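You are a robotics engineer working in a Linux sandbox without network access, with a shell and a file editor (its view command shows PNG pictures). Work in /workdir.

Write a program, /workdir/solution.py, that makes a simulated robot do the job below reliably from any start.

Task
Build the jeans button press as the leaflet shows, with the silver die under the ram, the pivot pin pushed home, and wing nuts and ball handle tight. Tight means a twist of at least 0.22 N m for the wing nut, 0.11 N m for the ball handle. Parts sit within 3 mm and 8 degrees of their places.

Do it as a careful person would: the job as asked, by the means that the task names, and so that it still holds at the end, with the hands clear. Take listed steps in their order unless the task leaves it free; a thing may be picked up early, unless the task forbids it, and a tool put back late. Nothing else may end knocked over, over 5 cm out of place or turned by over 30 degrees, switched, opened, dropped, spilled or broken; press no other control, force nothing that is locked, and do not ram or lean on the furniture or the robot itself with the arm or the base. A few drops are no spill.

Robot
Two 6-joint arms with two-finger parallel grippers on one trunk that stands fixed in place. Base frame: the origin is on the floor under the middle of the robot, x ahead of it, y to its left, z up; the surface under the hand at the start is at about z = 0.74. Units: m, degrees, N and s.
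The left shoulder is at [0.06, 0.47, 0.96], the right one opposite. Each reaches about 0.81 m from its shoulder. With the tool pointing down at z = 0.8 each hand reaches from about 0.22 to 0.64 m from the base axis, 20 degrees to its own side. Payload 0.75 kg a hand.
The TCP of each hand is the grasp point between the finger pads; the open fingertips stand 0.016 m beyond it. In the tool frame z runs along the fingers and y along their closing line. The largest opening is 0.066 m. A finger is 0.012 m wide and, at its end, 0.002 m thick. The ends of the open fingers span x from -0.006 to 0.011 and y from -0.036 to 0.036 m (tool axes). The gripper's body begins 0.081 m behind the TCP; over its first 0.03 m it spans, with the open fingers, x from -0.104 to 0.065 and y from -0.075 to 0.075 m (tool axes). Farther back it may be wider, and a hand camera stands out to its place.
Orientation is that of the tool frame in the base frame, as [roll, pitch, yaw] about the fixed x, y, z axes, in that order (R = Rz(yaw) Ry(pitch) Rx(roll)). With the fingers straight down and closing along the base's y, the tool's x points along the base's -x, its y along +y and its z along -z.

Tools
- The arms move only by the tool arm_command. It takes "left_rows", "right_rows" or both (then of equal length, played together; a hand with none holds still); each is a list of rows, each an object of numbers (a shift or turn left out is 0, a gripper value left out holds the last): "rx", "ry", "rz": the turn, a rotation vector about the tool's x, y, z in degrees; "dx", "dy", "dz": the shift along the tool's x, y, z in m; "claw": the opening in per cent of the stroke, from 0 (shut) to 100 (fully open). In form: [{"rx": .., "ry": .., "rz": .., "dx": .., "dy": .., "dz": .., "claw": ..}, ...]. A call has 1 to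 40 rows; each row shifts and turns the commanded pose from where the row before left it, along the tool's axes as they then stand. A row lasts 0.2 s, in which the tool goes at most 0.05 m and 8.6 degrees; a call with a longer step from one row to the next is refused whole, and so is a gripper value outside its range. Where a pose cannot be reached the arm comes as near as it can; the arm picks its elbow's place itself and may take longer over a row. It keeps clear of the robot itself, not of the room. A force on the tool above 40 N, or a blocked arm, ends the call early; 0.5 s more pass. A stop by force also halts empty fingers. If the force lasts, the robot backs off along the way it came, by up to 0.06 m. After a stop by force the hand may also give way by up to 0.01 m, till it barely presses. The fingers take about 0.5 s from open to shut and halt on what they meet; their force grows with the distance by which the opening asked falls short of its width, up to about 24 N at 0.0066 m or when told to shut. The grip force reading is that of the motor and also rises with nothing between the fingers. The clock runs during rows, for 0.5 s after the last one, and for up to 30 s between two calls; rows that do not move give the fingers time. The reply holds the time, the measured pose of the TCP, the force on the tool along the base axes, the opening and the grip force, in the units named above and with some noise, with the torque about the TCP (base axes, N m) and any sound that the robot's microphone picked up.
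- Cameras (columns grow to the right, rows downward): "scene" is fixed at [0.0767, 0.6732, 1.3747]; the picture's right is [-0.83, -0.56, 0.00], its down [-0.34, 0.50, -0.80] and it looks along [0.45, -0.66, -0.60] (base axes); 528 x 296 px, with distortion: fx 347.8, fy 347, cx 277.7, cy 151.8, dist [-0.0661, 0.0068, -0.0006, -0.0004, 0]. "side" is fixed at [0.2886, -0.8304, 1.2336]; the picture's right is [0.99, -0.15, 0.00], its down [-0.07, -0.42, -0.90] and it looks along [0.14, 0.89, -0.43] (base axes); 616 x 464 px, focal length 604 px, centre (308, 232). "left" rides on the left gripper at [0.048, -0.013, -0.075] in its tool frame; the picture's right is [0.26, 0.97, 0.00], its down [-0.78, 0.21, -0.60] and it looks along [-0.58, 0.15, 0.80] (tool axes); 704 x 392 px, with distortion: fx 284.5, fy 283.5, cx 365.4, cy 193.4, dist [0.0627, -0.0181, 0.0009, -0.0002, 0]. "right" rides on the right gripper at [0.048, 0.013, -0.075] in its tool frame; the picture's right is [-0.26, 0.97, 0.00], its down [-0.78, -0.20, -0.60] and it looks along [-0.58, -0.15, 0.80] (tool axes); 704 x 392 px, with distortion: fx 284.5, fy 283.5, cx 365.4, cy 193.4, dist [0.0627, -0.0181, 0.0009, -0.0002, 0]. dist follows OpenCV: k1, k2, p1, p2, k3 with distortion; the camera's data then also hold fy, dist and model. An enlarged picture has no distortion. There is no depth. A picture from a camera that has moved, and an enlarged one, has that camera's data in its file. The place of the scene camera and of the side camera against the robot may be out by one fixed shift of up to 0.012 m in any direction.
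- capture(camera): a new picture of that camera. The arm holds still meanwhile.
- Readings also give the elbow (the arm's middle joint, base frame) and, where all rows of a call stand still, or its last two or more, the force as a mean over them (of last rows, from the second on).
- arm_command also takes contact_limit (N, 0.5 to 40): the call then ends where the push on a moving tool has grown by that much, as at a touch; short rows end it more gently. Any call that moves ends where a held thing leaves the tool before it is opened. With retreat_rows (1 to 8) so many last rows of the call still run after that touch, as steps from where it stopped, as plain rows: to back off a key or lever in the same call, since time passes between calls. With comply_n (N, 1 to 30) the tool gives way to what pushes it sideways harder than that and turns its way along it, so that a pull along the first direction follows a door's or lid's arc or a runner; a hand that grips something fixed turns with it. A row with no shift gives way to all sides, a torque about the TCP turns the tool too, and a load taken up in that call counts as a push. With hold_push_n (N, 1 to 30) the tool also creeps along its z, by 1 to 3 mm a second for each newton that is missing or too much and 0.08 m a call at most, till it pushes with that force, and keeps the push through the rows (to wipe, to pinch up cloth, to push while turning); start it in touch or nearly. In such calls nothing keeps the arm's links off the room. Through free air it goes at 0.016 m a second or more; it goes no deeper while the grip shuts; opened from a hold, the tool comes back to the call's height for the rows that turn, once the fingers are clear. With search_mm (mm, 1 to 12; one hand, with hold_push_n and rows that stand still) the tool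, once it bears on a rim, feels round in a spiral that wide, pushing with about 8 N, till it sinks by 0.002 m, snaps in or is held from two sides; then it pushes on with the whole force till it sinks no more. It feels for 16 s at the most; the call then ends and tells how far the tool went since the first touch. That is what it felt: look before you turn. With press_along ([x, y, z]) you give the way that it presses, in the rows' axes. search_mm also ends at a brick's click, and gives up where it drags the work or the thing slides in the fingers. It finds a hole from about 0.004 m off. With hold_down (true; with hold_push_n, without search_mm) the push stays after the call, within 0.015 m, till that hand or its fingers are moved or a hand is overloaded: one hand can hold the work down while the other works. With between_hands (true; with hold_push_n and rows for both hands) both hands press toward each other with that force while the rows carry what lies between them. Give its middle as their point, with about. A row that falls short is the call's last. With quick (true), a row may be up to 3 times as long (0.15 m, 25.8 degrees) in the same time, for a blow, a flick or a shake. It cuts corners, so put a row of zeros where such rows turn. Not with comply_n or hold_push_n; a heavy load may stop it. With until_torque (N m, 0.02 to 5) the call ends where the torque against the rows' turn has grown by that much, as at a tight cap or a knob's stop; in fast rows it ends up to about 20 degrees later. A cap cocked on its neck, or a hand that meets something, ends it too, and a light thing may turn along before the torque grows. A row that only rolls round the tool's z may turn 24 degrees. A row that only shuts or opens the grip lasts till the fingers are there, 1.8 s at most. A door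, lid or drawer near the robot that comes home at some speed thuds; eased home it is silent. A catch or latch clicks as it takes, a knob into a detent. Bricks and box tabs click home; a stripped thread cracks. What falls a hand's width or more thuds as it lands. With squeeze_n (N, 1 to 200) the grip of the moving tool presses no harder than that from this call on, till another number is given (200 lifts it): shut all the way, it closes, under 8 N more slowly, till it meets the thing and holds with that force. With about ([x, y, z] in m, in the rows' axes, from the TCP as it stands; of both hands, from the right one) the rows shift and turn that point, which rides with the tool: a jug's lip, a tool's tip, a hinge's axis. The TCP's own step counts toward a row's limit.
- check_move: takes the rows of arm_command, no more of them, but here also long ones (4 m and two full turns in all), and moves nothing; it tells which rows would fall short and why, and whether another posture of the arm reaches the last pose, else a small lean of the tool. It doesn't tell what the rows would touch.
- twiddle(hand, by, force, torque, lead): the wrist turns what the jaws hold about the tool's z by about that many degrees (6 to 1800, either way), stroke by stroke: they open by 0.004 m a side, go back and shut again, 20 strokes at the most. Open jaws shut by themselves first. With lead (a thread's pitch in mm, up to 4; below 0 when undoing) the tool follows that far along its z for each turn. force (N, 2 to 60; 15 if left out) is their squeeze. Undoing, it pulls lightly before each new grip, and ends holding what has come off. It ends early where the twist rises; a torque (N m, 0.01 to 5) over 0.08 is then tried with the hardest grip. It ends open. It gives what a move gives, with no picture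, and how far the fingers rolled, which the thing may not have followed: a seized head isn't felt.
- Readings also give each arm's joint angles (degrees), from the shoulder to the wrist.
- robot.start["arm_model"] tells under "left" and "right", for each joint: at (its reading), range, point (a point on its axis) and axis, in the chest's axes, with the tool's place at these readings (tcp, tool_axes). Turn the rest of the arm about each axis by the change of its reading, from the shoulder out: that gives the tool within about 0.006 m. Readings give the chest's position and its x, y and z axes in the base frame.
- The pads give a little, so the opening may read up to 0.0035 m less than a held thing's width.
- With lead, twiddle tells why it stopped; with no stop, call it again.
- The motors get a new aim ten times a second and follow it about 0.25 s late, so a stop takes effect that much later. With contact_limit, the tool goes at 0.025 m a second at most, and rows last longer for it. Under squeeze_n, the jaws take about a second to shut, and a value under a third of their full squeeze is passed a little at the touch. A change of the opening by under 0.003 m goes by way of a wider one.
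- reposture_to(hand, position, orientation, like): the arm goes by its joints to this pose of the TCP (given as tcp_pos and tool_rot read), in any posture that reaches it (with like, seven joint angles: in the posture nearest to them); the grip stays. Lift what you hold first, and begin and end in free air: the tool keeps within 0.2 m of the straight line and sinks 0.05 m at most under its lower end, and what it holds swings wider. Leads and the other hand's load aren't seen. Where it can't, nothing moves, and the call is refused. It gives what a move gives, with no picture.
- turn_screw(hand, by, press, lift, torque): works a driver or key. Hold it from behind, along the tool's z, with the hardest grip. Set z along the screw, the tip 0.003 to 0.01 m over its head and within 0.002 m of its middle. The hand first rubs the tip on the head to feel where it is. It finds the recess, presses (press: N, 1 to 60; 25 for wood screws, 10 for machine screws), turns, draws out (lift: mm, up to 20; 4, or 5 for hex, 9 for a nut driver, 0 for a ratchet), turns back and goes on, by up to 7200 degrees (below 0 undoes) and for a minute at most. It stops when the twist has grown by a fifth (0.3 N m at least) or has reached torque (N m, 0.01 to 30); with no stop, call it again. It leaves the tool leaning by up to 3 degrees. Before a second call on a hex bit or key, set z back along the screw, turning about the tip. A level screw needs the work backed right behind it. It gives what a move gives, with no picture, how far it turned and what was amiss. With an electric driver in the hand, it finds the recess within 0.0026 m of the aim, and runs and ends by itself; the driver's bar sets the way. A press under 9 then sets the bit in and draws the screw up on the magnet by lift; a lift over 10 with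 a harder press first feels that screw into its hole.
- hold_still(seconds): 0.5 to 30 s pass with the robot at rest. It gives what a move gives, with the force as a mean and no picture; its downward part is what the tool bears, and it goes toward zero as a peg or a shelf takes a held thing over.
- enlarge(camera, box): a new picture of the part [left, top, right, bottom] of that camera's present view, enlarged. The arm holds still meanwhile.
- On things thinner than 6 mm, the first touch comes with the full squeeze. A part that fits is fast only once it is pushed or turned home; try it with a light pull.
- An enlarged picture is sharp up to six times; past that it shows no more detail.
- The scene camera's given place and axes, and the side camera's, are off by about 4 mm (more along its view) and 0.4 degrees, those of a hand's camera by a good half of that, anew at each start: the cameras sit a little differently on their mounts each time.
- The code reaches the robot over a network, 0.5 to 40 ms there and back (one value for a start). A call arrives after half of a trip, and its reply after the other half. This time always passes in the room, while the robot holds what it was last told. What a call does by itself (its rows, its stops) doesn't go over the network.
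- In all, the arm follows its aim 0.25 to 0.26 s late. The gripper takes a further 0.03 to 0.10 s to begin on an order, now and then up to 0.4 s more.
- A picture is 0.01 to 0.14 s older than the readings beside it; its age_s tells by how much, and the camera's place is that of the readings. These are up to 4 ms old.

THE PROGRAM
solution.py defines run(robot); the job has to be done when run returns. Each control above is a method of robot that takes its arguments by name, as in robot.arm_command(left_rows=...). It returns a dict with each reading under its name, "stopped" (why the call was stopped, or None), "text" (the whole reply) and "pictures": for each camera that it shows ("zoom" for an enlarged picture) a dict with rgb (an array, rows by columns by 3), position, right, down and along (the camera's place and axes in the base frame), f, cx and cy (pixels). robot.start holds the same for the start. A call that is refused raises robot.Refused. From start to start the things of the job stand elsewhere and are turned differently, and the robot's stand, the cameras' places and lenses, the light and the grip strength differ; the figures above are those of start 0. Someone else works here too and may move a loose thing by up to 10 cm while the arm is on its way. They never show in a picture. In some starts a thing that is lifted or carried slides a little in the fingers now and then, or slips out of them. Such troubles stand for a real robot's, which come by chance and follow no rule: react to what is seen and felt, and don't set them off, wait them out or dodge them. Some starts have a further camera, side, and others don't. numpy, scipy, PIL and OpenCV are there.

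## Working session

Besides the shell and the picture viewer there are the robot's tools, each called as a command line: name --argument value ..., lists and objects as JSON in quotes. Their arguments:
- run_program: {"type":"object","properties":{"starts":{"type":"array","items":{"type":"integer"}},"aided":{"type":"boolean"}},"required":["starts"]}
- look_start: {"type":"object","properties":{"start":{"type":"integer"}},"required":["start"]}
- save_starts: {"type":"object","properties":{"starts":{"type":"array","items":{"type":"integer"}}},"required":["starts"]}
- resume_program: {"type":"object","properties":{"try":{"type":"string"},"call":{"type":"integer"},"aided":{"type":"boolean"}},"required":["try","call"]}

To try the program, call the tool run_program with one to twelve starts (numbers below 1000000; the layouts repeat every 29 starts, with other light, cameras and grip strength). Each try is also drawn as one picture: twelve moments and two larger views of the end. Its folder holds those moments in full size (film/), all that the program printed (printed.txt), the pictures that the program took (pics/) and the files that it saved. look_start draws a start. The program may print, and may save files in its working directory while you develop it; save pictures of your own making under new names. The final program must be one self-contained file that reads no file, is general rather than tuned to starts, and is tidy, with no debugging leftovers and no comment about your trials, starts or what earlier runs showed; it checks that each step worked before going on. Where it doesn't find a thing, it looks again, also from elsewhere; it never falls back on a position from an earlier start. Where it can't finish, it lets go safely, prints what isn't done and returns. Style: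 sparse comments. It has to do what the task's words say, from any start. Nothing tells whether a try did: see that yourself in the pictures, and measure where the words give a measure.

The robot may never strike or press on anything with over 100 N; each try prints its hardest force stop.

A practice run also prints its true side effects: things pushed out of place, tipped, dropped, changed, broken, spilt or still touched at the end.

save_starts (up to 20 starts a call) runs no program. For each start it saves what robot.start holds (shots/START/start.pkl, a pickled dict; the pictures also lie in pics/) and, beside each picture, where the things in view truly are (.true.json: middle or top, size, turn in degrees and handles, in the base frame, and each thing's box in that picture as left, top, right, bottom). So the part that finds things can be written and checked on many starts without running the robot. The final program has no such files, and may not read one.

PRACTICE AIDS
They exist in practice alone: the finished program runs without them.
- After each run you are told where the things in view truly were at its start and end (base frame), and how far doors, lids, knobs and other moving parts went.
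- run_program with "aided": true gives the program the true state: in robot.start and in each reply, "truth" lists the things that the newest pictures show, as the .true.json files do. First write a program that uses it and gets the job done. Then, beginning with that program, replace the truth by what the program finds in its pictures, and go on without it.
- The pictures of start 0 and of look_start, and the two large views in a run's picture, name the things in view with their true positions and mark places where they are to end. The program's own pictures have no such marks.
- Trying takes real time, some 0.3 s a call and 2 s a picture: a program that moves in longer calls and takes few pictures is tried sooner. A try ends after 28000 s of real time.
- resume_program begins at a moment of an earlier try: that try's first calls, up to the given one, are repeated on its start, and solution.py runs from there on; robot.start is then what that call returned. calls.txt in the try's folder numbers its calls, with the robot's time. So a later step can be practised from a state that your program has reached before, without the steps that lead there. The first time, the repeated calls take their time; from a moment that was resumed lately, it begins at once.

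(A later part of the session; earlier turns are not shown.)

```bash
cd /workdir && cat src/fit.py src/arm.py
```

```text
def edge_points(view, shape, T, blockers, count):
    """The shape's visible edges: points in the world, their pixels, and unit normals in the picture."""
    eye = view.T[:3, 3]
    P, along = shape.outline(apply(inv(T), eye), count * (8 if shape.radius > 0.06 else 1))
    P, along = apply(T, P), along @ T[:3, :3].T
    px = view.project(P)
    keep = view.inside(px, 3) & ((P - eye) @ view.T[:3, 2] > 0.02)
    keep &= np.diff(np.floor(np.cumsum(keep) * min(1, count / (keep.sum() + 1e-9))), prepend=0) > 0
    for other, place, grow in [(shape, T, -0.0002)] + list(blockers) + view.blockers:
        if keep.any():
            back = inv(place)
            keep[keep] = ~other.hides(apply(back, P[keep]), apply(back, eye), grow)
    P, px = P[keep], px[keep]
    d = view.project(P + along[keep] * 1e-4) - px
    return P, px, d[:, ::-1] * [1, -1] / (np.linalg.norm(d, axis=1, keepdims=True) + 1e-9)


def edges_near(view, px, normal, reach, most=4):
    """Offsets along each normal at which the picture has an edge, and how clear these edges are."""
    coarse = max(1.0, reach / 14)
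    step = 0.7 * coarse
    offsets = np.arange(-int(reach / step) - 2, int(reach / step) + 3) * step
    line = px[:, None] + offsets[:, None] * normal[:, None]
    side = (normal[:, ::-1] * [1, -1])[:, None] * 1.6 * coarse
    img = view.blurred(0.7 * coarse)
    one, two, three = (sample(img, line + k * side) for k in (-1, 0, 1))
    mean = (one + two + three) / 3
    level = np.sqrt(mean[:, 1:-1].mean(2) / 120 + 0.15)
    across = np.linalg.norm(mean[:, 2:] - mean[:, :-2], axis=2) / level
    slant = np.linalg.norm(one - three, axis=2)[:, 1:-1] * (step / 1.6 / coarse) / level
    lo, mid, hi = across[:, :-2], across[:, 1:-1], across[:, 2:]
    clear = mid ** 2 / (mid ** 2 + 12 ** 2 + 12 * slant[:, 1:-1] ** 2) * ((mid > lo) & (mid >= hi))
    where = offsets[2:-2] + step * np.clip(0.5 * (lo - hi) / np.minimum(lo - 2 * mid + hi, -1e-6), -0.5, 0.5)
    clear = clear * view.inside(line[:, 2:-2], 1) * (0.5 + 0.5 * mid / (mid.max(1, keepdims=True) + 1e-6))
    best = np.argsort(-clear, axis=1)[:, :most]
    return np.take_along_axis(where, best, 1), np.take_along_axis(clear, best, 1)


def leeway(shift, turn, axes=np.eye(3)):
    """Information matrix of a pose known to so many mm and degrees along the given axes."""
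    B = np.kron(np.eye(2), axes)
    return B @ np.diag(1 / np.r_[np.broadcast_to(shift, 3) * 1e-3, np.radians(np.broadcast_to(turn, 3))] ** 2) @ B.T


def fit_shape(views, shape, T, prior, reach=0.004, blockers=(), count=260, pivot=None, expected=None):
    """Moves T till the shape's edges lie on those in the pictures.

    Returns the pose, the share of the edges that were found, and how many were in view.
    """
    pivot = shape.middle if pivot is None else np.asarray(pivot, float)
    expected = T if expected is None else expected
    share, total = 0.0, 0
    for span in (reach, reach * 0.6, max(reach * 0.25, 0.0006), 0.0005):
        centre = apply(T, pivot)
        rows = []
        for view in views:
            P, px, normal = edge_points(view, shape, T, blockers, count)
            if len(P) < 4:
                continue
            slope = np.column_stack([np.sum((view.project(P + e * 1e-5) - px) * normal, 1) for e in np.eye(3)]) * 1e5
            width = max(span * view.f[0] / np.linalg.norm(centre - view.T[:3, 3]), 2.0)
            rows.append((np.hstack([slope, np.cross(P - centre, slope)]), *edges_near(view, px, normal, width * 1.3),
                         np.full(len(P), width), np.full(len(P), max(0.7, 0.00015 * np.linalg.norm(slope, axis=1).mean()))))
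        if not rows:
            return T, 0.0, 0
        J, where, clear, width, floor = (np.concatenate(column) for column in zip(*rows))
        off = np.r_[centre - apply(expected, pivot), rotvec(T[:3, :3] @ expected[:3, :3].T)]
        x = np.zeros(6)
        for part in (0.6, 0.5, 0.4, 0.3, 0.25, 0.2):
            sigma = np.maximum(width * part, floor)
            miss = where - (J @ x)[:, None]
            like = clear * np.exp(-0.5 * (miss / sigma[:, None]) ** 2)
            like /= like.sum(1, keepdims=True) + 0.15
            w = like.sum(1) / (2.5 * floor * np.sqrt(sigma / floor)) ** 2
            pull = np.sum(like * miss, 1) / (like.sum(1) + 1e-9)
            x += np.linalg.solve((J.T * w) @ J + prior, J.T @ (w * pull) - prior @ (off + x))
        R = rot(x[3:])
        T = pose(R, centre + x[:3] - R @ centre) @ T
        miss = (where - (J @ x)[:, None]) / (1.6 * floor[:, None])
        share, total = float(np.mean(np.max(np.minimum(clear * 1.6, 1) * np.exp(-0.5 * miss ** 2), 1))), len(J)
    return T, share, total


MASS = {'frame': (0.55, (0.009, 0, 0.055)), 'ram': (0.1, (0, 0, 0.05)), 'lever': (0.12, (0.01, 0, 0.01))}


class Halted(Exception):
    """A move was ended early by the robot."""


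def weights(across, tilt, way=UP, along=None, twist=None):
    """Weights for a shift and a turn that matter from so many mm and degrees on, across and along a way."""
    A, W = np.outer(way, way), np.zeros((6, 6))
    W[:3, :3] = ((np.eye(3) - A) / across + A / (along or across)) * 1000
    W[3:, 3:] = ((np.eye(3) - np.outer(UP, UP)) / tilt + np.outer(UP, UP) / (twist or tilt)) / DEG
    return W


class Arm:
    """One arm: its calibration against the board, and moves that allow for the joints' friction.

    The world's frame is the board's: its top is at BOARD_Z and its grid lines lie at multiples of GRID.
    """

    STICK = np.radians([0.2, 0.28, 0.35, 0.45, 0.35, 0.45])
    SPREAD = np.r_[np.full(6, 1.6 * DEG), np.full(3, 0.5 * DEG), np.full(3, 0.003), 0.1, 0.1, 0.005]

    def __init__(self, robot, side):
        self.robot, self.side = robot, side
        self.sign = 1 if side == 'left' else -1
        start = robot.start
        self.chain = Chain(np.round(np.add(start['arm_model'][side]['point'][1], start['chest position']), 3))
        self.take(start)
        self.aim = self.told
        self.lens = inv(self.told) @ View(start['pictures'][side]).told
        self.bias, self.errors = np.zeros(6), np.zeros(15)
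        self.sightings = []
        self.calibrated = False
        self.learnt = np.zeros((2, 6))
        self.held = self.hold = None
        self.in_step = self.parked = False

    def take(self, reply):
        side = self.side
        self.told = pose(Rotation.from_euler('xyz', reply[side + '_tool_rot'], degrees=True).as_matrix(), reply[side + '_tcp_pos'])
        q = np.radians(np.delete(reply[side + '_joint angles'], 2)) * [-self.sign, 1, 1, -self.sign, 1, -self.sign]
        T, axes, points = self.chain.frames(q)
        J = np.vstack([np.cross(axes, T[:3, 3] - points).T * 14, axes.T, np.eye(6)])
        miss = np.r_[(self.told[:3, 3] - T[:3, 3]) * 14, rotvec(self.told[:3, :3] @ T[:3, :3].T), np.zeros(6)]
        self.q = q + np.linalg.lstsq(J, miss, rcond=None)[0]
        self.width = reply[side + '_gripper_width']
        self.torque = np.array(reply[side + '_ft_torque'])

    def fk(self, q, errors=None):
        e = self.errors if errors is None else errors
        return shifted(self.chain.fk(q + e[:6]), e[12:])

    def solve(self, T, near=None):
        """Joint readings for one pose or many, the stretch of the arm, and how far the joints are from their limits."""
        q, stretch = self.chain.solve(pose(None, -self.errors[12:]) @ T, near)
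        q = q - self.errors[:6]
        return q, stretch, np.minimum(q - Chain.LOW, Chain.HIGH - q).min(-1)

    def ik(self, T, near=None, reach=0.6):
        q, stretch, spare = self.solve(T, near)
        return q if 0.15 < stretch < reach and spare > 0 else None

    @property
    def heavy(self):
        return bool(self.held) and self.held[0].kind == 'frame'

    @property
    def twist(self):
        """The torque with which the tool turns clockwise about the vertical: the mean of two ways to reckon it."""
        along = self.told[:3, 2]
        return (self.torque[2] + self.torque @ along / along[2]) / 2

    @property
    def tool(self):
        return self.fk(self.q)

    def camera(self, q, told, errors=None):
        e = self.errors if errors is None else errors
        return self.fk(q, e) @ pose(rot(e[6:9]), e[9:12]) @ inv(self.chain.fk(q)) @ nudge(told, -self.bias)

    def eye(self, tool):
        return tool @ pose(rot(self.errors[6:9]), self.errors[9:12]) @ self.lens

    def facing(self, point, distance, yaw, slant, spin=0.0):
        """The tool's pose at which its camera sees the point above the fingers, looking toward yaw."""
        ray = rot_z(yaw) @ [math.sin(slant), 0, -math.cos(slant)]
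        right = rot(ray * spin) @ rot_z(yaw)[:, 1]
        R = np.column_stack([right, np.cross(ray, right), ray]) @ rot([-0.38, 0, 0])
        return pose(R, point - ray * distance) @ inv(self.eye(np.eye(4)))

    def _seen(self, picture):
        view = View(picture)
        view.arm, view.q = self, self.q
        view.fingers = fingers(round(self.width * 1000))
        return self.locate(view)

    def locate(self, view):
        view.T = self.camera(view.q, view.told)
        view.tool = view.T @ inv(self.eye(np.eye(4)))
        view.blockers = [(view.fingers, view.tool, 0.0005)]
        return view

    def look(self):
        return self._seen(self.robot.capture(camera=self.side)['pictures'][self.side])

    def zoom(self, points, border=0.008):
        """An enlarged picture of these points, or None if they are out of view."""
        whole = View(self.robot.start['pictures'][self.side])
        whole.T = self.eye(self.tool)
        px = whole.project(points)
        if not whole.inside(px).any():
            return None
        size = np.array([whole.w, whole.h])
        rim = border * whole.f[0] / np.linalg.norm(np.mean(points, 0) - whole.T[:3, 3])
        low, high = np.maximum(px.min(0) - rim, 0), np.minimum(px.max(0) + rim, size)
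        half = size / 2 * np.clip(np.max((high - low) / size), 1 / 5, 1)
        centre = np.clip((low + high) / 2, half, size - half)
        return self.enlarged([*(centre - half), *(centre + half)])

    def enlarged(self, box):
        return self._seen(self.robot.enlarge(camera=self.side, box=[float(v) for v in box])['pictures']['zoom'])

    def _misses(self, sighting, errors):
        q, told, T, _ = sighting
        C = self.camera(q, told, errors)
        return np.r_[T[:3, 3] - C[:3, 3], rotvec(T[:3, :3] @ C[:3, :3].T)]

    def _solve(self, rounds, blur=0.0):
        """Fits the arm's errors to the sightings; blur is the further doubt about their place along the board."""
        slopes = [np.column_stack([self._misses(s, self.errors) - self._misses(s, self.errors + d * 1e-5) for d in np.eye(15)]) * 1e5
                  for s in self.sightings]
        for gate in rounds:
            H, pull = np.diag(self.SPREAD ** -2), -self.errors / self.SPREAD ** 2
            for sighting, J in zip(self.sightings, slopes):
                miss = self._misses(sighting, self.errors)
                miss[:2] = (miss[:2] + GRID / 2) % GRID - GRID / 2
                W = np.linalg.inv(sighting[3] + np.diag([blur ** 2] * 2 + [0] * 4))
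                W = W / (1 + miss @ W @ miss / gate)
                H, pull = H + J.T @ W @ J, pull + J.T @ W @ miss
            self.errors = self.errors + np.linalg.solve(H, pull)

    def sight(self, view):
        """Notes where the board's grid puts the camera of this picture."""
        found = fit_grid(view, view.T, 0.03 if self.calibrated else 0.1)
        if found is not None:
            noise = 6 * np.linalg.inv(found[1] + np.eye(6)) + np.diag([0.0003] * 3 + [0.06 * DEG] * 3) ** 2
            self.sightings.append((view.q, view.told, found[0], noise))
        return found is not None

    def calibrate(self):
        if not self.calibrated:
            self._solve((1e5, 1e3, 100, 30), blur=1.0)
            phases = [np.exp(2j * np.pi / GRID * self._misses(s, self.errors)[:2]) for s in self.sightings]
            self.errors[12:14] += np.angle(np.sum(phases, 0)) * GRID / (2 * np.pi)
            self._solve((30, 30), blur=0.003)
            self._solve((100, 30, 30))
            self.calibrated = True
        self._solve((30, 30))

    def gauge_lens(self, views):
        """Takes the camera's place on the hand, and the bias of its readings, from pictures made at rest."""
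        due = [self.chain.fk(view.q) @ self.lens for view in views]
        A = np.vstack([np.hstack([T[:3, :3], np.eye(3)]) for T in due] + [0.3 * np.eye(6)])
        misses = [np.column_stack([view.told[:3, 3] - T[:3, 3], rotvec(view.told[:3, :3] @ T[:3, :3].T)]) for view, T in zip(views, due)]
        x = np.linalg.lstsq(A, np.vstack(misses + [np.zeros((6, 2))]), rcond=None)[0]
        self.lens, self.bias = self.lens @ pose(rot(x[:3, 1]), x[:3, 0]), x[3:].T.ravel()

    def turned_to(self, limb, R, near):
        """The joint angles with this waist, shoulder and elbow at which the tool's axes are R, or None."""
        T = self.fk(np.r_[limb, 0, 0, 0])
        return self.ik(pose(R, T[:3, 3] + (R[:, 2] - T[:3, 2]) * Chain.HAND), near, 0.605)

    def toil(self, q, held):
        """The shoulder's load as a share of what it is sure to lift."""
        return -self.band(q, held)[0, 1] / (4.55 * DEG) + self.learnt[0, 1] / (4.55 * DEG)

    def band(self, q, held=None):
        """How far the aim must lead each joint to turn it backward and forward."""
        T, axes, points = self.chain.frames(q)
        out = np.cross(axes[1], UP)
        elbow, wrist, tip = (np.array([points[2], points[3], T[:3, 3]]) - points[0]) @ out
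        weight = 4.7 * elbow + 5.5 * (wrist - elbow) + 1.3 * (tip - wrist)
        sag = np.zeros(6)
        if held or self.held:
            kind, G = held or (self.held[0].kind, self.held[1])
            mass, centre = MASS.get(kind, (0.02, (0, 0, 0)))
            sag = np.sum(np.cross(apply(T @ G, centre) - points, UP * 9.8 * mass) * axes, 1)
        edges = np.radians([[-0.13, -weight, -0.55, 0, -0.25, -0.1], [0.13, 0.45 - 0.35 * weight, -0.05, 0, 0.05, 0.1]])
        return edges + sag / [[1e9, 74, 170, 32, 75, 15], [1e9, 210, 280, 32, 75, 15]] + self.learnt

    def _order(self, aim):
        """Gives the motors these angles; for short ways only."""
        self.aim = self.chain.fk(aim)
        like = np.insert(np.degrees(aim) * [-self.sign, 1, 1, -self.sign, 1, -self.sign], 2, 0)
        self._check(self.robot.reposture_to(
            hand=self.side, position=self.aim[:3, 3].tolist(), like=like.tolist(),
            orientation=Rotation.from_matrix(self.aim[:3, :3]).as_euler('xyz', degrees=True).tolist()))
        self.in_step = True

    def resync(self):
        self._order(self.q + self.band(self.q).mean(0))

    def _check(self, reply):
        self.take(reply)
        if reply['stopped']:
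            self.aim, self.in_step = self.chain.fk(self.q + self.band(self.q).mean(0)), False
            raise Halted(reply['stopped'])

    def _send(self, rows, **options):
        for first in range(0, len(rows), 40):
            self._check(self.robot.arm_command(**{self.side + '_rows': rows[first:first + 40]}, **options))

    def _rows_to(self, q):
        return self._rows_toward(self.chain.fk(q))

    def _rows_toward(self, goal):
        start, rows = self.aim, []
        count = 1 + int(max(np.linalg.norm(goal[:3, 3] - start[:3, 3]) / 0.048, angle_between(start, goal) / (8.4 * DEG)))
        for k in range(count):
            T = between(start, goal, (k + 1) / count)
            step = inv(self.aim) @ T
            rows.append(dict(zip(('dx', 'dy', 'dz', 'rx', 'ry', 'rz'), np.r_[step[:3, 3], np.degrees(rotvec(step[:3, :3]))].tolist())))
            self.aim = T
        return rows

    def drive(self, path, pace=0.03, free=True, rest=False, opening=None, corners=False, **options):
        """Follows joint waypoints at pace m a row. In free air the friction is learnt; rest takes the strain off at the end."""
        first = last = self.q
        way, rows = np.full(6, 0.5), []
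        for goal in path:
            A, B = self.chain.fk(last), self.chain.fk(goal)
            turn = max(angle_between(A, B), np.abs(goal - last).max() * 0.7)
            count = 1 + int(max(np.linalg.norm(B[:3, 3] - A[:3, 3]) / pace, turn / min(7.5 * DEG, pace * 5)))
            before, way = way, np.where(np.abs(goal - last) > 0.02 * DEG, goal > last, way)
            for k in range(0 if corners or before[1] == 0.5 else 1, count + 1):
                q = last + (goal - last) * k / count
                low, high = self.band(q)
                rows += self._rows_to(q + low + (high - low) * way)
            first, last = last, goal
        rows += [{}]
        if rest:
            rows += self._rows_to(last + (low + high) / 2)
        if opening is not None:
            rows[0]['claw'] = min(100.0, 100 * opening / STROKE)
        self._send(rows, **options)
        if free:
            self._learn(first, last, way, 0.3 if rest else 0.6)

    def _learn(self, first, goal, way, gain):
        T, axes, points = self.chain.frames(self.q)
        short = goal - self.q
        short[:3] = np.linalg.solve(np.cross(axes, T[:3, 3] - points)[:3].T, self.chain.fk(goal)[:3, 3] - T[:3, 3])
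        short = np.clip(short, -0.8 * DEG, 0.8 * DEG)
        self.learnt[:, 3:] += 0.12 * short[3:] * (abs(goal[4]) > 0.4)
        for j in range(3):
            if way[j] != 0.5:
                self.learnt[int(way[j]), j] += short[j] * gain * (1 if abs(goal[j] - first[j]) > 0.2 * DEG else 0.5)

    def line(self, T, start=None, q=None):
        """Joint waypoints of a straight way to T, or None."""
        start, q = (self.tool, self.q) if start is None else (start, q)
        count = 1 + int(max(np.linalg.norm(T[:3, 3] - start[:3, 3]) / 0.012, angle_between(start, T) / (6 * DEG)))
        path = []
        for k in range(count):
            before, q = q, self.ik(between(start, T, (k + 1) / count), q)
            if q is None or np.abs(q - before).max() > 0.6:
                return None
            path.append(q)
        return path

    def slide(self, T, **options):
        path = self.line(T)
        if path is None:
            raise Halted('out of reach')
        self.drive(path, **options)

    def levers(self, point):
        """How a point of the tool shifts and turns with each joint."""
        T, axes, points = self.chain.frames(self.q)
        return np.vstack([np.cross(axes, apply(T, point) - points).T, axes.T])

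    def step(self, change, free=True, keep=0.5):
        """Turns the joints a little; keep is the share of their last shortfall that is still pushed for."""
        before, (low, high) = self.q, self.band(self.q)
        aim, sign = self.chain.solve(self.aim, before)[0], np.sign(change) * (np.abs(change) > 0.02 * DEG)
        edge = np.where(sign > 0, high, low)
        lead = change + keep * sign * np.maximum(sign * (aim - before - edge), 0)
        aim = np.where(sign == 0, aim, before + edge + lead)
        self._order(aim)
        left = (lead - self.q + before) * sign
        moved = (self.q - before) * sign > 0.4 * self.STICK
        gain = free * np.where(moved, 0.35, 0.3 * (left > self.STICK)) * np.abs(sign)
        self.learnt[(sign > 0).astype(int), np.arange(6)] += gain * sign * np.clip(left, -0.6 * DEG, 0.6 * DEG)

    def nudge(self, shift, turn, point, weights, free=True, keep=0.5):
        """Shifts and turns the tool a little about a point, with the joints whose sticking matters least."""
        A, wanted = weights @ self.levers(point), weights @ np.r_[shift, turn]
        lag = self.chain.solve(self.aim, self.q)[0] - self.q
        low, high = self.band(self.q)
        options = []
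        for moving in itertools.product((0, 1), (0, 1), (0, 1), (0, 1), (0, 1), (1,)):
            B = A * moving
            change = np.linalg.solve(B.T @ B + np.eye(6) / (3 * DEG) ** 2, B.T @ wanted)
            slack = np.maximum(np.where(change > 0, high - lag, lag - low), 0)
            doubt = (0.3 * self.STICK) ** 2 + (0.12 * slack) ** 2 + (self.heavy and change[1] < 0) * np.eye(6)[1]
            options.append((np.sum((B @ change - wanted) ** 2) + np.sum(B * B, 0) @ doubt, change))
        self.step(min(options[1:], key=lambda option: option[0])[1], free, keep)

    def miss(self, T, point):
        """The shift of a point of the tool, and the turn, that would bring it to T."""
        now = self.tool
        return apply(T, point) - apply(now, point), rotvec(T[:3, :3] @ now[:3, :3].T)

    def settle(self, T, within=0.001, point=(0.003, 0, 0.012), tries=8):
        """Corrects till the given point of the tool is that near its place in T."""
        for _ in range(tries):
            shift, turn = self.miss(T, point)
            if np.linalg.norm(shift) < within:
                return True
            self.nudge(shift * min(1, 0.008 / np.linalg.norm(shift)), turn, point, weights(0.5, 0.8))
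        return False

    def jaws(self, opening, squeeze=200):
        self._send([{'claw': min(100.0, 100 * opening / STROKE)}], squeeze_n=squeeze)
```

```bash
cd /workdir && cat src/scene.py src/plan.py
```

```text
class Setback(Exception):
    """A step did not work and has to be taken up again."""


X, Y, Z = (1, 0, 0), (0, 1, 0), (0, 0, 1)
# Where a part is gripped: centre, closing axis, width, how far the fingertips reach past the centre (mm), and a price.
GRIPS = {
    'frame': [((28, 0, 134), X, 27.4, 13, 0), ((22, 0, 134), Y, 26, 13, 0.4)],
    'washer': [((0, 0, 1), Y, 18, 2.5, 0)],
    'wing nut': [((0, 0, 12.5), X, 33.6, 5, 0), ((0, 0, 7), Y, 14, 3, 0), ((0, 0, 7), (1, 2, 0), 14, 3, 2), ((0, 0, 7), (-1, 2, 0), 14, 3, 2)],
    'silver die': [((0, 0, 19.5), Y, 22, 5, 0)],
    'brass die': [((0, 0, 19.5), Y, 18, 5, 0)],
    'black die': [((0, 0, 19.5), Y, 18, 5, 0)],
    'spring': [((0, 0, 17), Y, 18.4, 5, 0)],
    'ram': [((0, 0, 80), Y, 22, 6, 0)],
    'lever': [((10, 0, 12), Y, 11.6, 5.5, 0), ((10, 0, 9.3), Z, 18.6, 3, 1)],
    'pin': [((0, 0, 41), Y, 17, 4.5, 0)],
    'ball': [((0, 0, 20.6), Y, 31.4, 7, 0)],
}
# The ways a part can rest on the table, as turns about its x and y (degrees).
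RESTS = {
    'frame': [(0, 0), (85, 0), (-85, 0)],
    'washer': [(0, 0)],
    'wing nut': [(0, 0), (121, 0), (180, 0)],
    'silver die': [(0, 0), (0, 90), (0, 180)],
    'brass die': [(0, 0), (0, 90), (0, 180)],
    'black die': [(0, 0), (0, 90), (0, 180)],
    'spring': [(0, 0), (0, 90)],
    'ram': [(0, 0), (0, 86), (0, 180)],
    'lever': [(0, 0), (90, 0), (-90, 0)],
    'pin': [(90, 0), (180, 0)],
    'ball': [(0, 0), (0, 69), (0, 180)],
}
# The ways a part may be put down between two grips, and their prices.
PAUSES = {
    'frame': [((0, 0), 0)], 'washer': [((0, 0), 3)], 'wing nut': [((0, 0), 0), ((121, 0), 3), ((22, 0), 2)],
    'silver die': [((0, 0), 1), ((0, 90), 1)], 'brass die': [((0, 0), 1), ((0, 90), 1)], 'black die': [((0, 0), 1), ((0, 90), 1)],
    'spring': [((0, 0), 0), ((0, 90), 2)], 'ram': [((0, 86), 0)], 'lever': [((0, 0), 0), ((90, 0), 2), ((-90, 0), 2)],
    'pin': [((90, 0), 0)], 'ball': [((0, 0), 0), ((0, 69), 3)],
}
# Patches of the board (cm from its middle), in each of which the freest spot is a place to put things down.
CELLS = (((-17, -14, -11), (-8, -4, 0, 4), (7, 9, 11), (13, 15)),
         ((-29, -26, -23), (-20, -17, -14), (-11, -8, -5), (-2, 0, 2), (5, 8, 11), (14, 17, 20), (23, 26, 29)))
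SPINS = {'frame': 1, 'lever': 1, 'wing nut': 2}
LIFT = 0.03


class Part:
    def __init__(self, kind, T=None):
        self.kind, self.shape, self.T = kind, SHAPES[kind], T
        self.built = False

    @property
    def centre(self):
        return apply(self.T, self.shape.middle)


class Scene:
    def __init__(self):
        self.board, self.holders, self.base = Part('board'), Part('holders'), Part('base')
        self.parts = [Part(kind) for kind in ('frame', 'washer', 'washer', 'wing nut', 'wing nut', 'silver die', 'brass die',
                                              'black die', 'spring', 'ram', 'lever', 'pin', 'ball')]
        self.frame = self.parts[0]

    def things(self, *but):
        return [p for p in [self.holders, self.base] + self.parts if p.T is not None and p not in but]

    def points(self, *but):
        P = np.vstack([apply(p.T, p.shape.skin) for p in self.things(*but)])
        return P[P[:, 2] > BOARD_Z + 0.001]

    def level(self, P, rim=0.0):
        on_board = np.all(np.abs(P[..., :2] - self.board.T[:2, 3]) < np.add((0.21, 0.34), rim), -1)
        return np.where(on_board, BOARD_Z, TABLE_Z)

    def room(self, P):
        """The least gap between these points and the table, the leaflet behind the board, and the robot's stand."""
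        leaflet = self.board.T[0, 3] + 0.222 + 0.45 * (P[:, 2] - TABLE_Z) - P[:, 0]
        return min((P[:, 2] - self.level(P, 0.002)).min(), leaflet.min(), np.maximum(P[:, 0] - 0.205, P[:, 2] - 0.86).min())

    def rest(self, kind, way, yaw, place):
        """The pose of a part that rests with its middle over this place."""
        shape, R = SHAPES[kind], rot_z(yaw) @ rot(np.radians([*way, 0]))
        x, y = np.asarray(place)[:2] - (R @ shape.middle)[:2]
        return pose(R, [x, y, self.level(np.asarray(place)) - (shape.corners @ R[2]).min()])


class Space:
    """The free room for one arm, among the given points."""

    def __init__(self, scene, arm, points):
        self.scene, self.arm, self.points = scene, arm, points
        self.high = points[points[:, 2] > 0.82]
        self.palm = palm(-arm.sign)

    def gap(self, T, opening, held=None):
        local = apply(inv(T), self.points)
        local = local[(np.abs(local - (-0.02, 0, -0.11)) < (0.115, 0.1, 0.155)).all(1)]
        gap = 0.025
        for shape, spare, near in ((fingers(round(opening * 1000)), 0, (local[:, 2] > -0.1) & (np.abs(local[:, 0]) < 0.055)),
                                   (self.palm, 0.005, local[:, 2] < -0.045)):
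            gap = min(gap, self.scene.room(apply(T, shape.corners)) - spare)
            if near.any():
                gap = min(gap, shape.gap(local[near]).min() - spare)
        if held is not None:
            gap = min(gap, self.gap_of(held[0], T @ held[1]))
        return gap

    def gap_of(self, shape, T, table=True):
        local = apply(inv(T), self.points)
        local = local[np.abs(local - shape.middle).max(1) < shape.radius + 0.02]
        return min(self.scene.room(apply(T, shape.corners)) if table else 1, shape.gap(local).min() if len(local) else 1)

    def forearm(self, q):
        elbow, wrist = self.arm.chain.frames(q)[2][2:4] + self.arm.errors[12:]
        if not len(self.high):
            return 1.0
        share = np.clip((self.high - elbow) @ (wrist - elbow) / 0.09, 0, 1)
        return np.linalg.norm(self.high - elbow - share[:, None] * (wrist - elbow), axis=1).min() - 0.045

    def route(self, start, goal, opening, held=None, margin=0.018):
        """Joint waypoints that keep clear of everything, or None."""
        arm = self.arm

        def gap(q):
            return min(self.gap(arm.fk(q), opening, held), self.forearm(q))

        ends = [(arm.fk(q), min(gap(q), 0.004) - 0.0015) for q in (start, goal)]

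        def free(q):
            T = arm.fk(q)
            need = min([margin] + [least + 7 * margin * np.linalg.norm(T[:3, 3] - E[:3, 3]) for E, least in ends])
            return T[0, 3] > 0.17 and T[1, 3] * arm.sign > -0.36 and gap(q) >= need

        def clear(a, b):
            count = 2 + int(np.abs(b - a) @ (0.7, 0.7, 0.5, 0.25, 0.25, 0.12) / 0.012)
            return all(free(a + (b - a) * k / count) for k in sorted(range(1, count + 1), key=lambda k: -(k & -k)))

        def exits(q):
            T, found = arm.fk(q), []
            ways = [UP, -T[:3, 2]] + [unit(v * (1, 1, 0)) for v in (-T[:3, 2], T[:3, 3] - self.scene.base.centre)]
            for far, way in [(0, UP)] + list(itertools.product((0.04, 0.09), ways)):
                out = arm.ik(shifted(T, way * far), q)
                if out is None or np.abs(out - q).max() > 0.7 or (far and not clear(q, out)):
                    continue
                path = [out] if far else []
                found.append((far, path))
                for k in range(1, 5):
                    higher = out - np.radians([0, 7, 0, 0, 0, 0])
                    if not clear(out, higher):
                        break
                    out = higher
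                    found.append((far + 0.06 * k + 0.01, path + [out]))
            return found

        if clear(start, goal):
            return [goal]
        pairs = sorted(itertools.product(exits(start), exits(goal)), key=lambda p: p[0][0] + p[1][0])
        for (_, out), (_, home) in pairs[:60] + pairs[60::5]:
            if clear((out or [start])[-1], (home or [goal])[-1]):
                return out + home[::-1] + [goal]
        return self.route(start, goal, opening, held, margin / 2) if margin > 0.005 else None

    def carry(self, start, goal, hold, G):
        """Joint waypoints that bear the frame upright and spare the shoulder, or None."""
        arm, held = self.arm, ('frame', G)
        A, B = arm.fk(start), arm.fk(goal)
        M = B[:3, :3] @ A[:3, :3].T
        yaw = math.atan2(M[1, 0] - M[0, 1], M[0, 0] + M[1, 1])
        ends = [(T, min(self.gap(T, hold.width, (SHAPES['frame'], G)), 0.004) - 0.002) for T in (A, B)]

        def follow(lift, turn):
            up = np.array([0, 0, -lift * DEG])
            limbs, path = [start[:3], start[:3] + up, goal[:3] + up, goal[:3]], [start]
            for leg in range(3):
                count = 1 + int(max(np.abs(limbs[leg + 1] - limbs[leg]).max() / 0.03, (leg == 1) * abs(turn) / 0.07))
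                for share in np.arange(1, count + 1) / count:
                    done = np.clip(leg - 1 + share, 0, 1)
                    R = rot_z(turn * done) @ between(A, pose(rot_z(-yaw)) @ B, done)[:3, :3]
                    q = arm.turned_to(limbs[leg] + (limbs[leg + 1] - limbs[leg]) * share, R, path[-1])
                    if q is None or np.abs(q - path[-1]).max() > 0.35:
                        return None
                    if q[1] < min(start[1] - 0.005, path[-1][1] - 1e-6) and arm.toil(q, held) > 0.97:
                        return None
                    path.append(q)
            return path[1:] if np.abs(path[-1] - goal).max() < 0.01 else None

        def free(q, margin):
            T = arm.fk(q)
            need = min([margin] + [least + 12 * margin * np.linalg.norm(T[:3, 3] - E[:3, 3]) for E, least in ends])
            return min(self.gap(T, hold.width, (SHAPES['frame'], G)), self.forearm(q)) >= need

        paths = [follow(lift, turn) for lift in (0, 4, 8, 12, 17, 23) for turn in (yaw, yaw - math.copysign(2 * math.pi, yaw))]
        return next((path for margin in (0.024, 0.012) for path in paths[2:] + paths[:2] if path and all(free(q, margin) for q in path)), None)


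class Hold:
    """One way to have a part in the fingers; G is the part's pose in the tool's frame."""

    def __init__(self, arm, kind, grip, pitch, flip):
        centre, axis, width, depth, self.price = grip
        y = unit(axis)
        z = rot(y * pitch) @ ((0, 1, 0) if y[2] else -UP)
        R = np.column_stack([np.cross(y * flip, z), y * flip, z])
        self.G = inv(pose(R, (centre - R @ (3.2, 0, 16.5 - depth)) / 1000))
        self.arm, self.kind, self.grip, self.pitch, self.flip = arm, kind, grip, pitch, flip
        self.centre, self.width = np.divide(centre, 1000), width / 1000
        self.corners = np.vstack([fingers(round(width) + 6).corners, palm(-arm.sign).corners])

    def fits(self):
        own, shut = apply(self.G, SHAPES[self.kind].skin), fingers(round(self.width * 1000) + 3)
        return min(shape.gap(own + (0, 0, back)).min() for shape in (shut, palm(-self.arm.sign)) for back in (0, 0.01, 0.025)) > 0

    def entry(self):
        """How far back the fingers are clear of the part."""
        own = apply(self.G, SHAPES[self.kind].skin)
        return max(0.04, 0.028 - own[np.abs(own[:, :2]).max(1) < 0.04, 2].min())


def holds(arm, kind):
    pitches = range(-170 if kind in ('frame', 'lever') else 0, 181, 10)
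    return [Hold(arm, kind, grip, pitch * DEG, flip) for grip in GRIPS[kind] for pitch in pitches for flip in (1, -1)]


def strain(arm, T, near=None):
    """How awkward one pose or many are for fine work; about 1 near a limit."""
    q, stretch, spare = arm.solve(T, near)
    bend, rise = np.abs(q[..., 4]), T[..., 2, 2]
    cost = ((np.maximum(np.maximum(stretch - 0.54, 0.27 - stretch), 0) / 0.045) ** 2 + (np.maximum(30 * DEG - bend, 0) / (18 * DEG)) ** 2
            + (np.maximum(14 * DEG - spare, 0) / (10 * DEG)) ** 2 + 0.5 * (1 + rise) + 0.05 * q[..., 3] ** 2)
    return np.where((bend < 5 * DEG) | (spare < 1 * DEG) | (stretch > 0.595) | (stretch < 0.16) | (rise > 0.2), np.inf, cost)


class Stance:
    """The arm with a hold on a part that lies at P: it comes along its fingers and leaves by rise, or the other way round."""

    def __init__(self, hold, P, rise, slack):
        self.hold, self.P, self.rise, self.opening = hold, P, rise, hold.width + 2 * slack
        self.T = P @ inv(hold.G)
        self.entry, self.lifted = shifted(self.T, -self.T[:3, 2] * hold.entry), shifted(self.T, rise)
        self.q = hold.arm.solve(self.T)[0]
        self.q_entry, self.q_lifted = (hold.arm.ik(T, self.q) for T in (self.entry, self.lifted))
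        self.q_over = self.q_lifted
        if hold.kind == 'frame' and self.q_lifted is not None:
            self.q_lifted, self.q_over = (hold.arm.turned_to(self.q[:3] - (0, lean, rise[2] / Chain.FORE - 1.2 * lean), self.T[:3, :3], self.q)
                                          for lean in (0, 2 * DEG))

    def widen(self, lying):
        """Opens the fingers so far that they pass a part that lies askew; False if they cannot."""
        own = apply(inv(self.T) @ lying, SHAPES[self.hold.kind].skin)
        while self.opening < STROKE - 0.002:
            if min(fingers(round(self.opening * 1000)).gap(own + (0, 0, back)).min() for back in (0, 0.008, 0.02)) > 0.003:
                return True
            self.opening += 0.003
        return False

    def price(self, space):
        """What narrow gaps and an awkward way in or out cost."""
        hold = self.hold
        if not hold.fits or any(q is None or np.abs(q - self.q).max() > 0.8 for q in (self.q_entry, self.q_lifted, self.q_over)):
            return math.inf
        gap = space.forearm(self.q)
        for T, opening in ((self.T, self.opening), (self.T, hold.width), (self.entry, self.opening),
                           (between(self.T, self.entry, 0.4), self.opening), (self.lifted, hold.width)):
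            gap = min(gap, space.gap(T, opening))
            if gap < 0.0003:
                return math.inf
        toil = max(hold.arm.toil(self.q, (hold.kind, hold.G)) - 0.92, 0)
        return 1.5 * (max(0.006 - gap, 0) / 0.005) ** 2 + 0.3 * min(float(strain(hold.arm, self.lifted, self.q)), 10) + 4 * toil


class Station:
    """A place where a part is picked up or put down: the poses that will do, and the cost of each hold on each."""

    def __init__(self, P, rise, spins, slack, price=0.0, seat=None):
        self.P, self.rise, self.slack, self.price, self.seat = P, np.asarray(rise, float), slack, price, seat
        self.poses = [P @ pose(rot_z(2 * math.pi * k / spins)) for k in range(spins)]
        self.prices, self.plain = [0.0] * spins, spins
        self.stances = {}

    def loosen(self, askew=False):
        """Adds grips that are a little high; with askew also those that turn the lever as the fingers shut."""
        for height in (0.0015, 0.003):
            self.poses += [shifted(P, UP * height) for P in self.poses[:self.plain]]
            self.prices += [0.8 + 500 * height] * self.plain
        centre = apply(self.P, np.divide(GRIPS['lever'][0][0], 1000))
        for yaw, roll, height in itertools.product((0, -15, 15, -25, 25, -35, 35, -45, 45) * askew, (0, -8, 8, -16, 16, -24, 24), (0, 2)):
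            P = turned(turned(self.P, centre, self.P[:3, 0] * roll * DEG), centre, UP * yaw * DEG)
            self.poses.append(shifted(P, UP * (height + abs(roll) / 10) / 1000))
            self.prices.append(1 + (yaw / 25) ** 2 + (roll / 14) ** 2 + height)
        return self

    def rate(self, grips, spaces):
        self.spaces, self.costs = spaces, []
        for arm, group in itertools.groupby(grips, lambda hold: hold.arm):
            group = list(group)
            T = np.array(self.poses)[None] @ np.array([inv(hold.G) for hold in group])[:, None]
            cost = strain(arm, T) + np.array([hold.price for hold in group])[:, None] + self.prices
            lowest = (T[..., 2, :3] @ np.array([hold.corners.T for hold in group])).min(-1) + T[..., 2, 3]
            cost[lowest < spaces[arm].scene.level(self.P[:3, 3])] = np.inf
            if self.seat:
                ray = T[..., :3, :3] @ unit((0, 0, 0.012) - arm.lens[:3, 3])
                cost += 0.8 * (1 - np.abs(ray @ unit(self.rise)))
            self.costs.append(cost)
        self.costs = np.vstack(self.costs)
        return self

    def check(self, grips, h):
        """Checks the cheapest pose for a hold against the room; returns its stance if that had been done before."""
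        k, hold = int(self.costs[h].argmin()), grips[h]
        if (h, k) in self.stances:
            return self.stances[h, k]
        space = self.spaces[hold.arm]
        stance = self.stances[h, k] = Stance(hold, self.poses[k], self.rise, self.slack)
        if k >= 3 * self.plain and not (stance.widen(self.P) and space.gap_of(SHAPES[hold.kind], stance.P, False) > 0.004):
            self.costs[h, k] = math.inf
        else:
            self.costs[h, k] += stance.price(space)
        if self.seat and self.costs[h, k] < math.inf:
            self.costs[h, k] += self.seat(stance, space)
        return None


def cheapest_chain(stations, grips, fewest, most):
    """The cost of the best way from the first station to the last in so many legs, and its first pick and put."""
    least = np.array([station.costs.min(1) for station in stations])
    prices, last = np.array([station.price for station in stations]), len(stations) - 1
    no_first_put, no_pick = np.zeros(least.shape), np.zeros(least.shape)

    @functools.lru_cache(None)
    def linked(source, goal, h):
        hold, ends = grips[h], (stations[source].check(grips, h).q_lifted, stations[goal].check(grips, h).q_over)
        return hold.kind != 'frame' or stations[source].spaces[hold.arm].carry(*ends, hold, hold.G) is not None

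    while True:
        spent, layers = np.r_[0, np.full(last, np.inf)], []
        for legs in range(1, most + 1):
            picked = spent[:, None] + least + no_pick
            put = picked.min(0) + least + prices[:, None] + (no_first_put if legs == 1 else 0)
            layers.append((put[last].min() if legs >= fewest else math.inf, picked.argmin(0), put.argmin(1)))
            spent = np.r_[np.inf, put[1:last].min(1), np.inf]
        count = int(np.argmin([layer[0] for layer in layers]))
        if layers[count][0] == math.inf:
            return math.inf, None, None
        chain, k = [], last
        for _, source, hold in layers[count::-1]:
            chain.insert(0, (source[hold[k]], k, hold[k]))
            k = chain[0][0]
        ends = [(last, chain[-1][2])] + [(k, h) for *both, h in chain for k in both]
        unchecked = next(((k, h) for k, h in ends if stations[k].check(grips, h) is None), None)
        if unchecked:
            least[unchecked] = stations[unchecked[0]].costs[unchecked[1]].min()
            continue
        source, goal, h = next((leg for leg in chain[::-1] if not linked(*leg)), (None,) * 3)
        if source is None:
            return (layers[count][0], *(stations[k].check(grips, chain[0][2]) for k in chain[0][:2]))
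        (no_pick[source] if source else no_first_put[goal])[h] = math.inf


def free_stations(scene, kind, space):
    """Stations on free parts of the board at which a part can be put down to be gripped anew."""
    shape, found = SHAPES[kind], []
    taken = cKDTree(space.points[:, :2])
    for way, price in PAUSES[kind]:
        count = 1 if way == (0, 0) and kind not in SPINS else 18
        for yaw in np.arange(count) * 2 * math.pi / count:
            P = scene.rest(kind, way, yaw, scene.board.T[:3, 3])
            foot = apply(P, shape.skin)[:, :2]
            foot = foot[np.unique(np.round(foot / 0.008), axis=0, return_index=True)[1]]
            for xs, ys in itertools.product(*CELLS):
                places = np.array(list(itertools.product(xs, ys))) / 100
                room = np.minimum(taken.query(foot + places[:, None], distance_upper_bound=0.05)[0].min(1), 0.05)
                room[np.any(np.abs(foot + places[:, None] - scene.board.T[:2, 3]) > (0.205, 0.335), (1, 2))] = 0
                if room.max() > 0.014:
                    station = Station(shifted(P, (*places[room.argmax()], 0)), UP * LIFT, SPINS.get(kind, 12 if count > 1 else 24),
                                      0.005, 2.5 + price + 0.012 / room.max())
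                    found.append(station.loosen() if price > 2 else station)
    return found


def plan_transfer(scene, arms, part, goal, coming=None):
    """The first pick and put on a part's way to the goal station, and whether that put is the last.

    With coming, the points of what is yet to be built: the move that gets the part out from behind it, or None if it can stay.
    """
    points = scene.points(part)
    now = {arm: Space(scene, arm, points) for arm in arms}
    later = now if coming is None else {arm: Space(scene, arm, np.vstack([points, coming])) for arm in arms}
    grips = [hold for arm in arms for hold in holds(arm, part.kind)]

    def start(spaces):
        return Station(part.T, UP * LIFT, SPINS.get(part.kind, 24), 0.005).loosen(part.kind == 'lever').rate(grips, spaces)

    first = start(later)
    cost, pick, put = cheapest_chain([first, goal.rate(grips, later)], grips, 1, 1)
    if cost > 5.5:
        pauses = [station.rate(grips, later) for station in free_stations(scene, part.kind, later[arms[0]])]
        cost, pick, put = cheapest_chain([first] + pauses + [goal], grips, 1, 3)
        if coming is not None:
            sooner, pick, put = cheapest_chain([start(now)] + pauses + [goal], grips, 2, 3)
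            note('stage?', part.kind, cost, sooner)
            if sooner < cost - 0.2:
                return pick, put, False
    if coming is not None:
        return None
    if pick is None:
        raise Setback('no way to grip the ' + part.kind)
    note('plan', part.kind, pick.hold.arm.side, pick.hold.grip[:2], round(pick.hold.pitch / DEG), pick.hold.flip, cost, put in goal.stances.values())
    return pick, put, put in goal.stances.values()


ARC = 6 * DEG
SPREAD = 0.044


def arc(space, T, q, S, opening, steps, margin=0.003):
    """Joint waypoints that take the tool from T round the z axis of S as far as there is room; clockwise for steps above 0."""
    path = []
    for k in range(1, abs(steps) + 1):
        U = turned(T, S[:3, 3], -S[:3, 2] * math.copysign(k * ARC, steps))
        before, q = q, space.arm.ik(U, q, 0.59)
        if q is None or np.abs(q - before).max() > 0.4 or abs(q[4]) < 14 * DEG or min(space.gap(U, opening), space.forearm(q)) < margin:
            break
        path.append(q)
    return path


class Orbit:
    """An arc round a screw's axis along which an arm can turn the part with one hold: from the spin high down to low."""

    def __init__(self, hold, high, path, price):
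        self.hold, self.high, self.low, self.path, self.price = hold, high, high - ARC * (len(path) - 1), path, price

    def pose(self, S, spin):
        return S @ pose(rot_z(spin)) @ inv(self.hold.G)

    def joints(self, S, spin):
        return self.hold.arm.solve(self.pose(S, spin), self.path[int(np.clip((self.high - spin) / ARC, 0, len(self.path) - 1))])[0]

    def way(self, S, start, end):
        return [self.joints(S, spin) for spin in np.linspace(start, end, 2 + int(abs(end - start) / ARC))[1:]]

    def stroke(self, wings, firm):
        """Where a stroke begins on wings at this spin (or None), and how far it turns them.

        The fingers grip the hub up to 20 degrees off the wings and their tips at 90; a firm stroke needs the angles between.
        """
        if wings is None:
            return self.high, self.high - self.low
        least, most = np.radians((0, 76) if firm else (-20, 98))
        ahead = (wings - self.high - least) % math.pi + least
        start, ahead = (self.high, ahead) if ahead < most else (self.high - (math.pi + least - ahead), least)
        gain = start - self.low + (ahead - 25 * DEG) * (ahead < 25 * DEG if firm else 25 * DEG < ahead < 70 * DEG)
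        return start, (min(gain, 50 * DEG) if firm else gain) if start - self.low > 2 * ARC else -math.inf


def orbits(spaces, kind, S):
    found = []
    spaces = [Space(space.scene, space.arm, space.points[space.points[:, 2] > S[2, 3] + 0.009]) for space in spaces]
    for space, pitch, flip in itertools.product(spaces, (12, 18, 24, 30, 37, 45, 55), (1, -1)):
        hold = Hold(space.arm, kind, GRIPS[kind][kind == 'wing nut'], pitch * DEG, flip)
        poses = np.array([S @ pose(rot_z(-k * ARC)) @ inv(hold.G) for k in range(60)])
        cost, q = strain(space.arm, poses), space.arm.solve(poses)[0]
        cost += [c < 4 and 4 * max(1.4 - 200 * min(space.gap(T, SPREAD), space.forearm(j)), 0) ** 2 for c, T, j in zip(cost, poses, q)]
        for limit in (1.5, 4):
            linked = (np.abs(q - np.roll(q, -1, 0)).max(1) < 0.3) & (cost < limit) & np.roll(cost < limit, -1)
            for first in np.flatnonzero(linked & ~np.roll(linked, 1)):
                k = (first + np.arange(min(np.argmin(np.roll(linked, -first)), 30) + 1)) % 60
                if len(k) > 5:
                    found.append(Orbit(hold, -first * ARC, q[k], cost[k].mean() + 0.3 * cost[k].max() + 0.03 * max(pitch - 24, 0)))
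    return found


def best_stroke(choices, current, wings, firm):
    """The orbit and the start of the stroke that gains most."""
    def worth(orbit):
        return (orbit.stroke(wings, firm)[1] + 0.5 * (orbit.high - orbit.low) * (not firm)) / DEG - 8 * orbit.price + 45 * (orbit is current)

    orbit = max(choices, key=worth, default=None)
    if orbit is None or worth(orbit) == -math.inf:
        raise Setback('no way to turn the part')
    return orbit, orbit.stroke(wings, firm)[0]


def plan_pinch(spaces, frame, short):
    """An arm and a pose, in the frame's axes, whose fingers span the pin's head and the far cheek beside the pin's tip."""
    options = []
    for space, pitch, flip in itertools.product(spaces, range(-90, 91, 10), (1, -1)):
        out = rot_y(pitch * DEG) @ UP
        y = unit(5 * out + (0, 46, 0)) * flip
        z = -unit(out - y * (out @ y))
        R = np.column_stack([np.cross(y, z), y, z])
        local = pose(R, ((28, -9.5 - 250 * short, 158.2) + 3.5 * out - R @ (3.2, 0, 16.5)) / 1000)
        T = frame @ local
        q = space.arm.ik(shifted(T, -T[:3, 2] * 0.04), space.arm.solve(T)[0])
        if q is not None and min(space.gap(T, STROKE), space.forearm(q)) > 0.001:
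            options.append((float(strain(space.arm, T)), space.arm, local, q))
    if min([math.inf] + [option[0] for option in options]) == math.inf:
        raise Setback('no way to push the pin')
    return min(options, key=lambda option: option[0])[1:]
```

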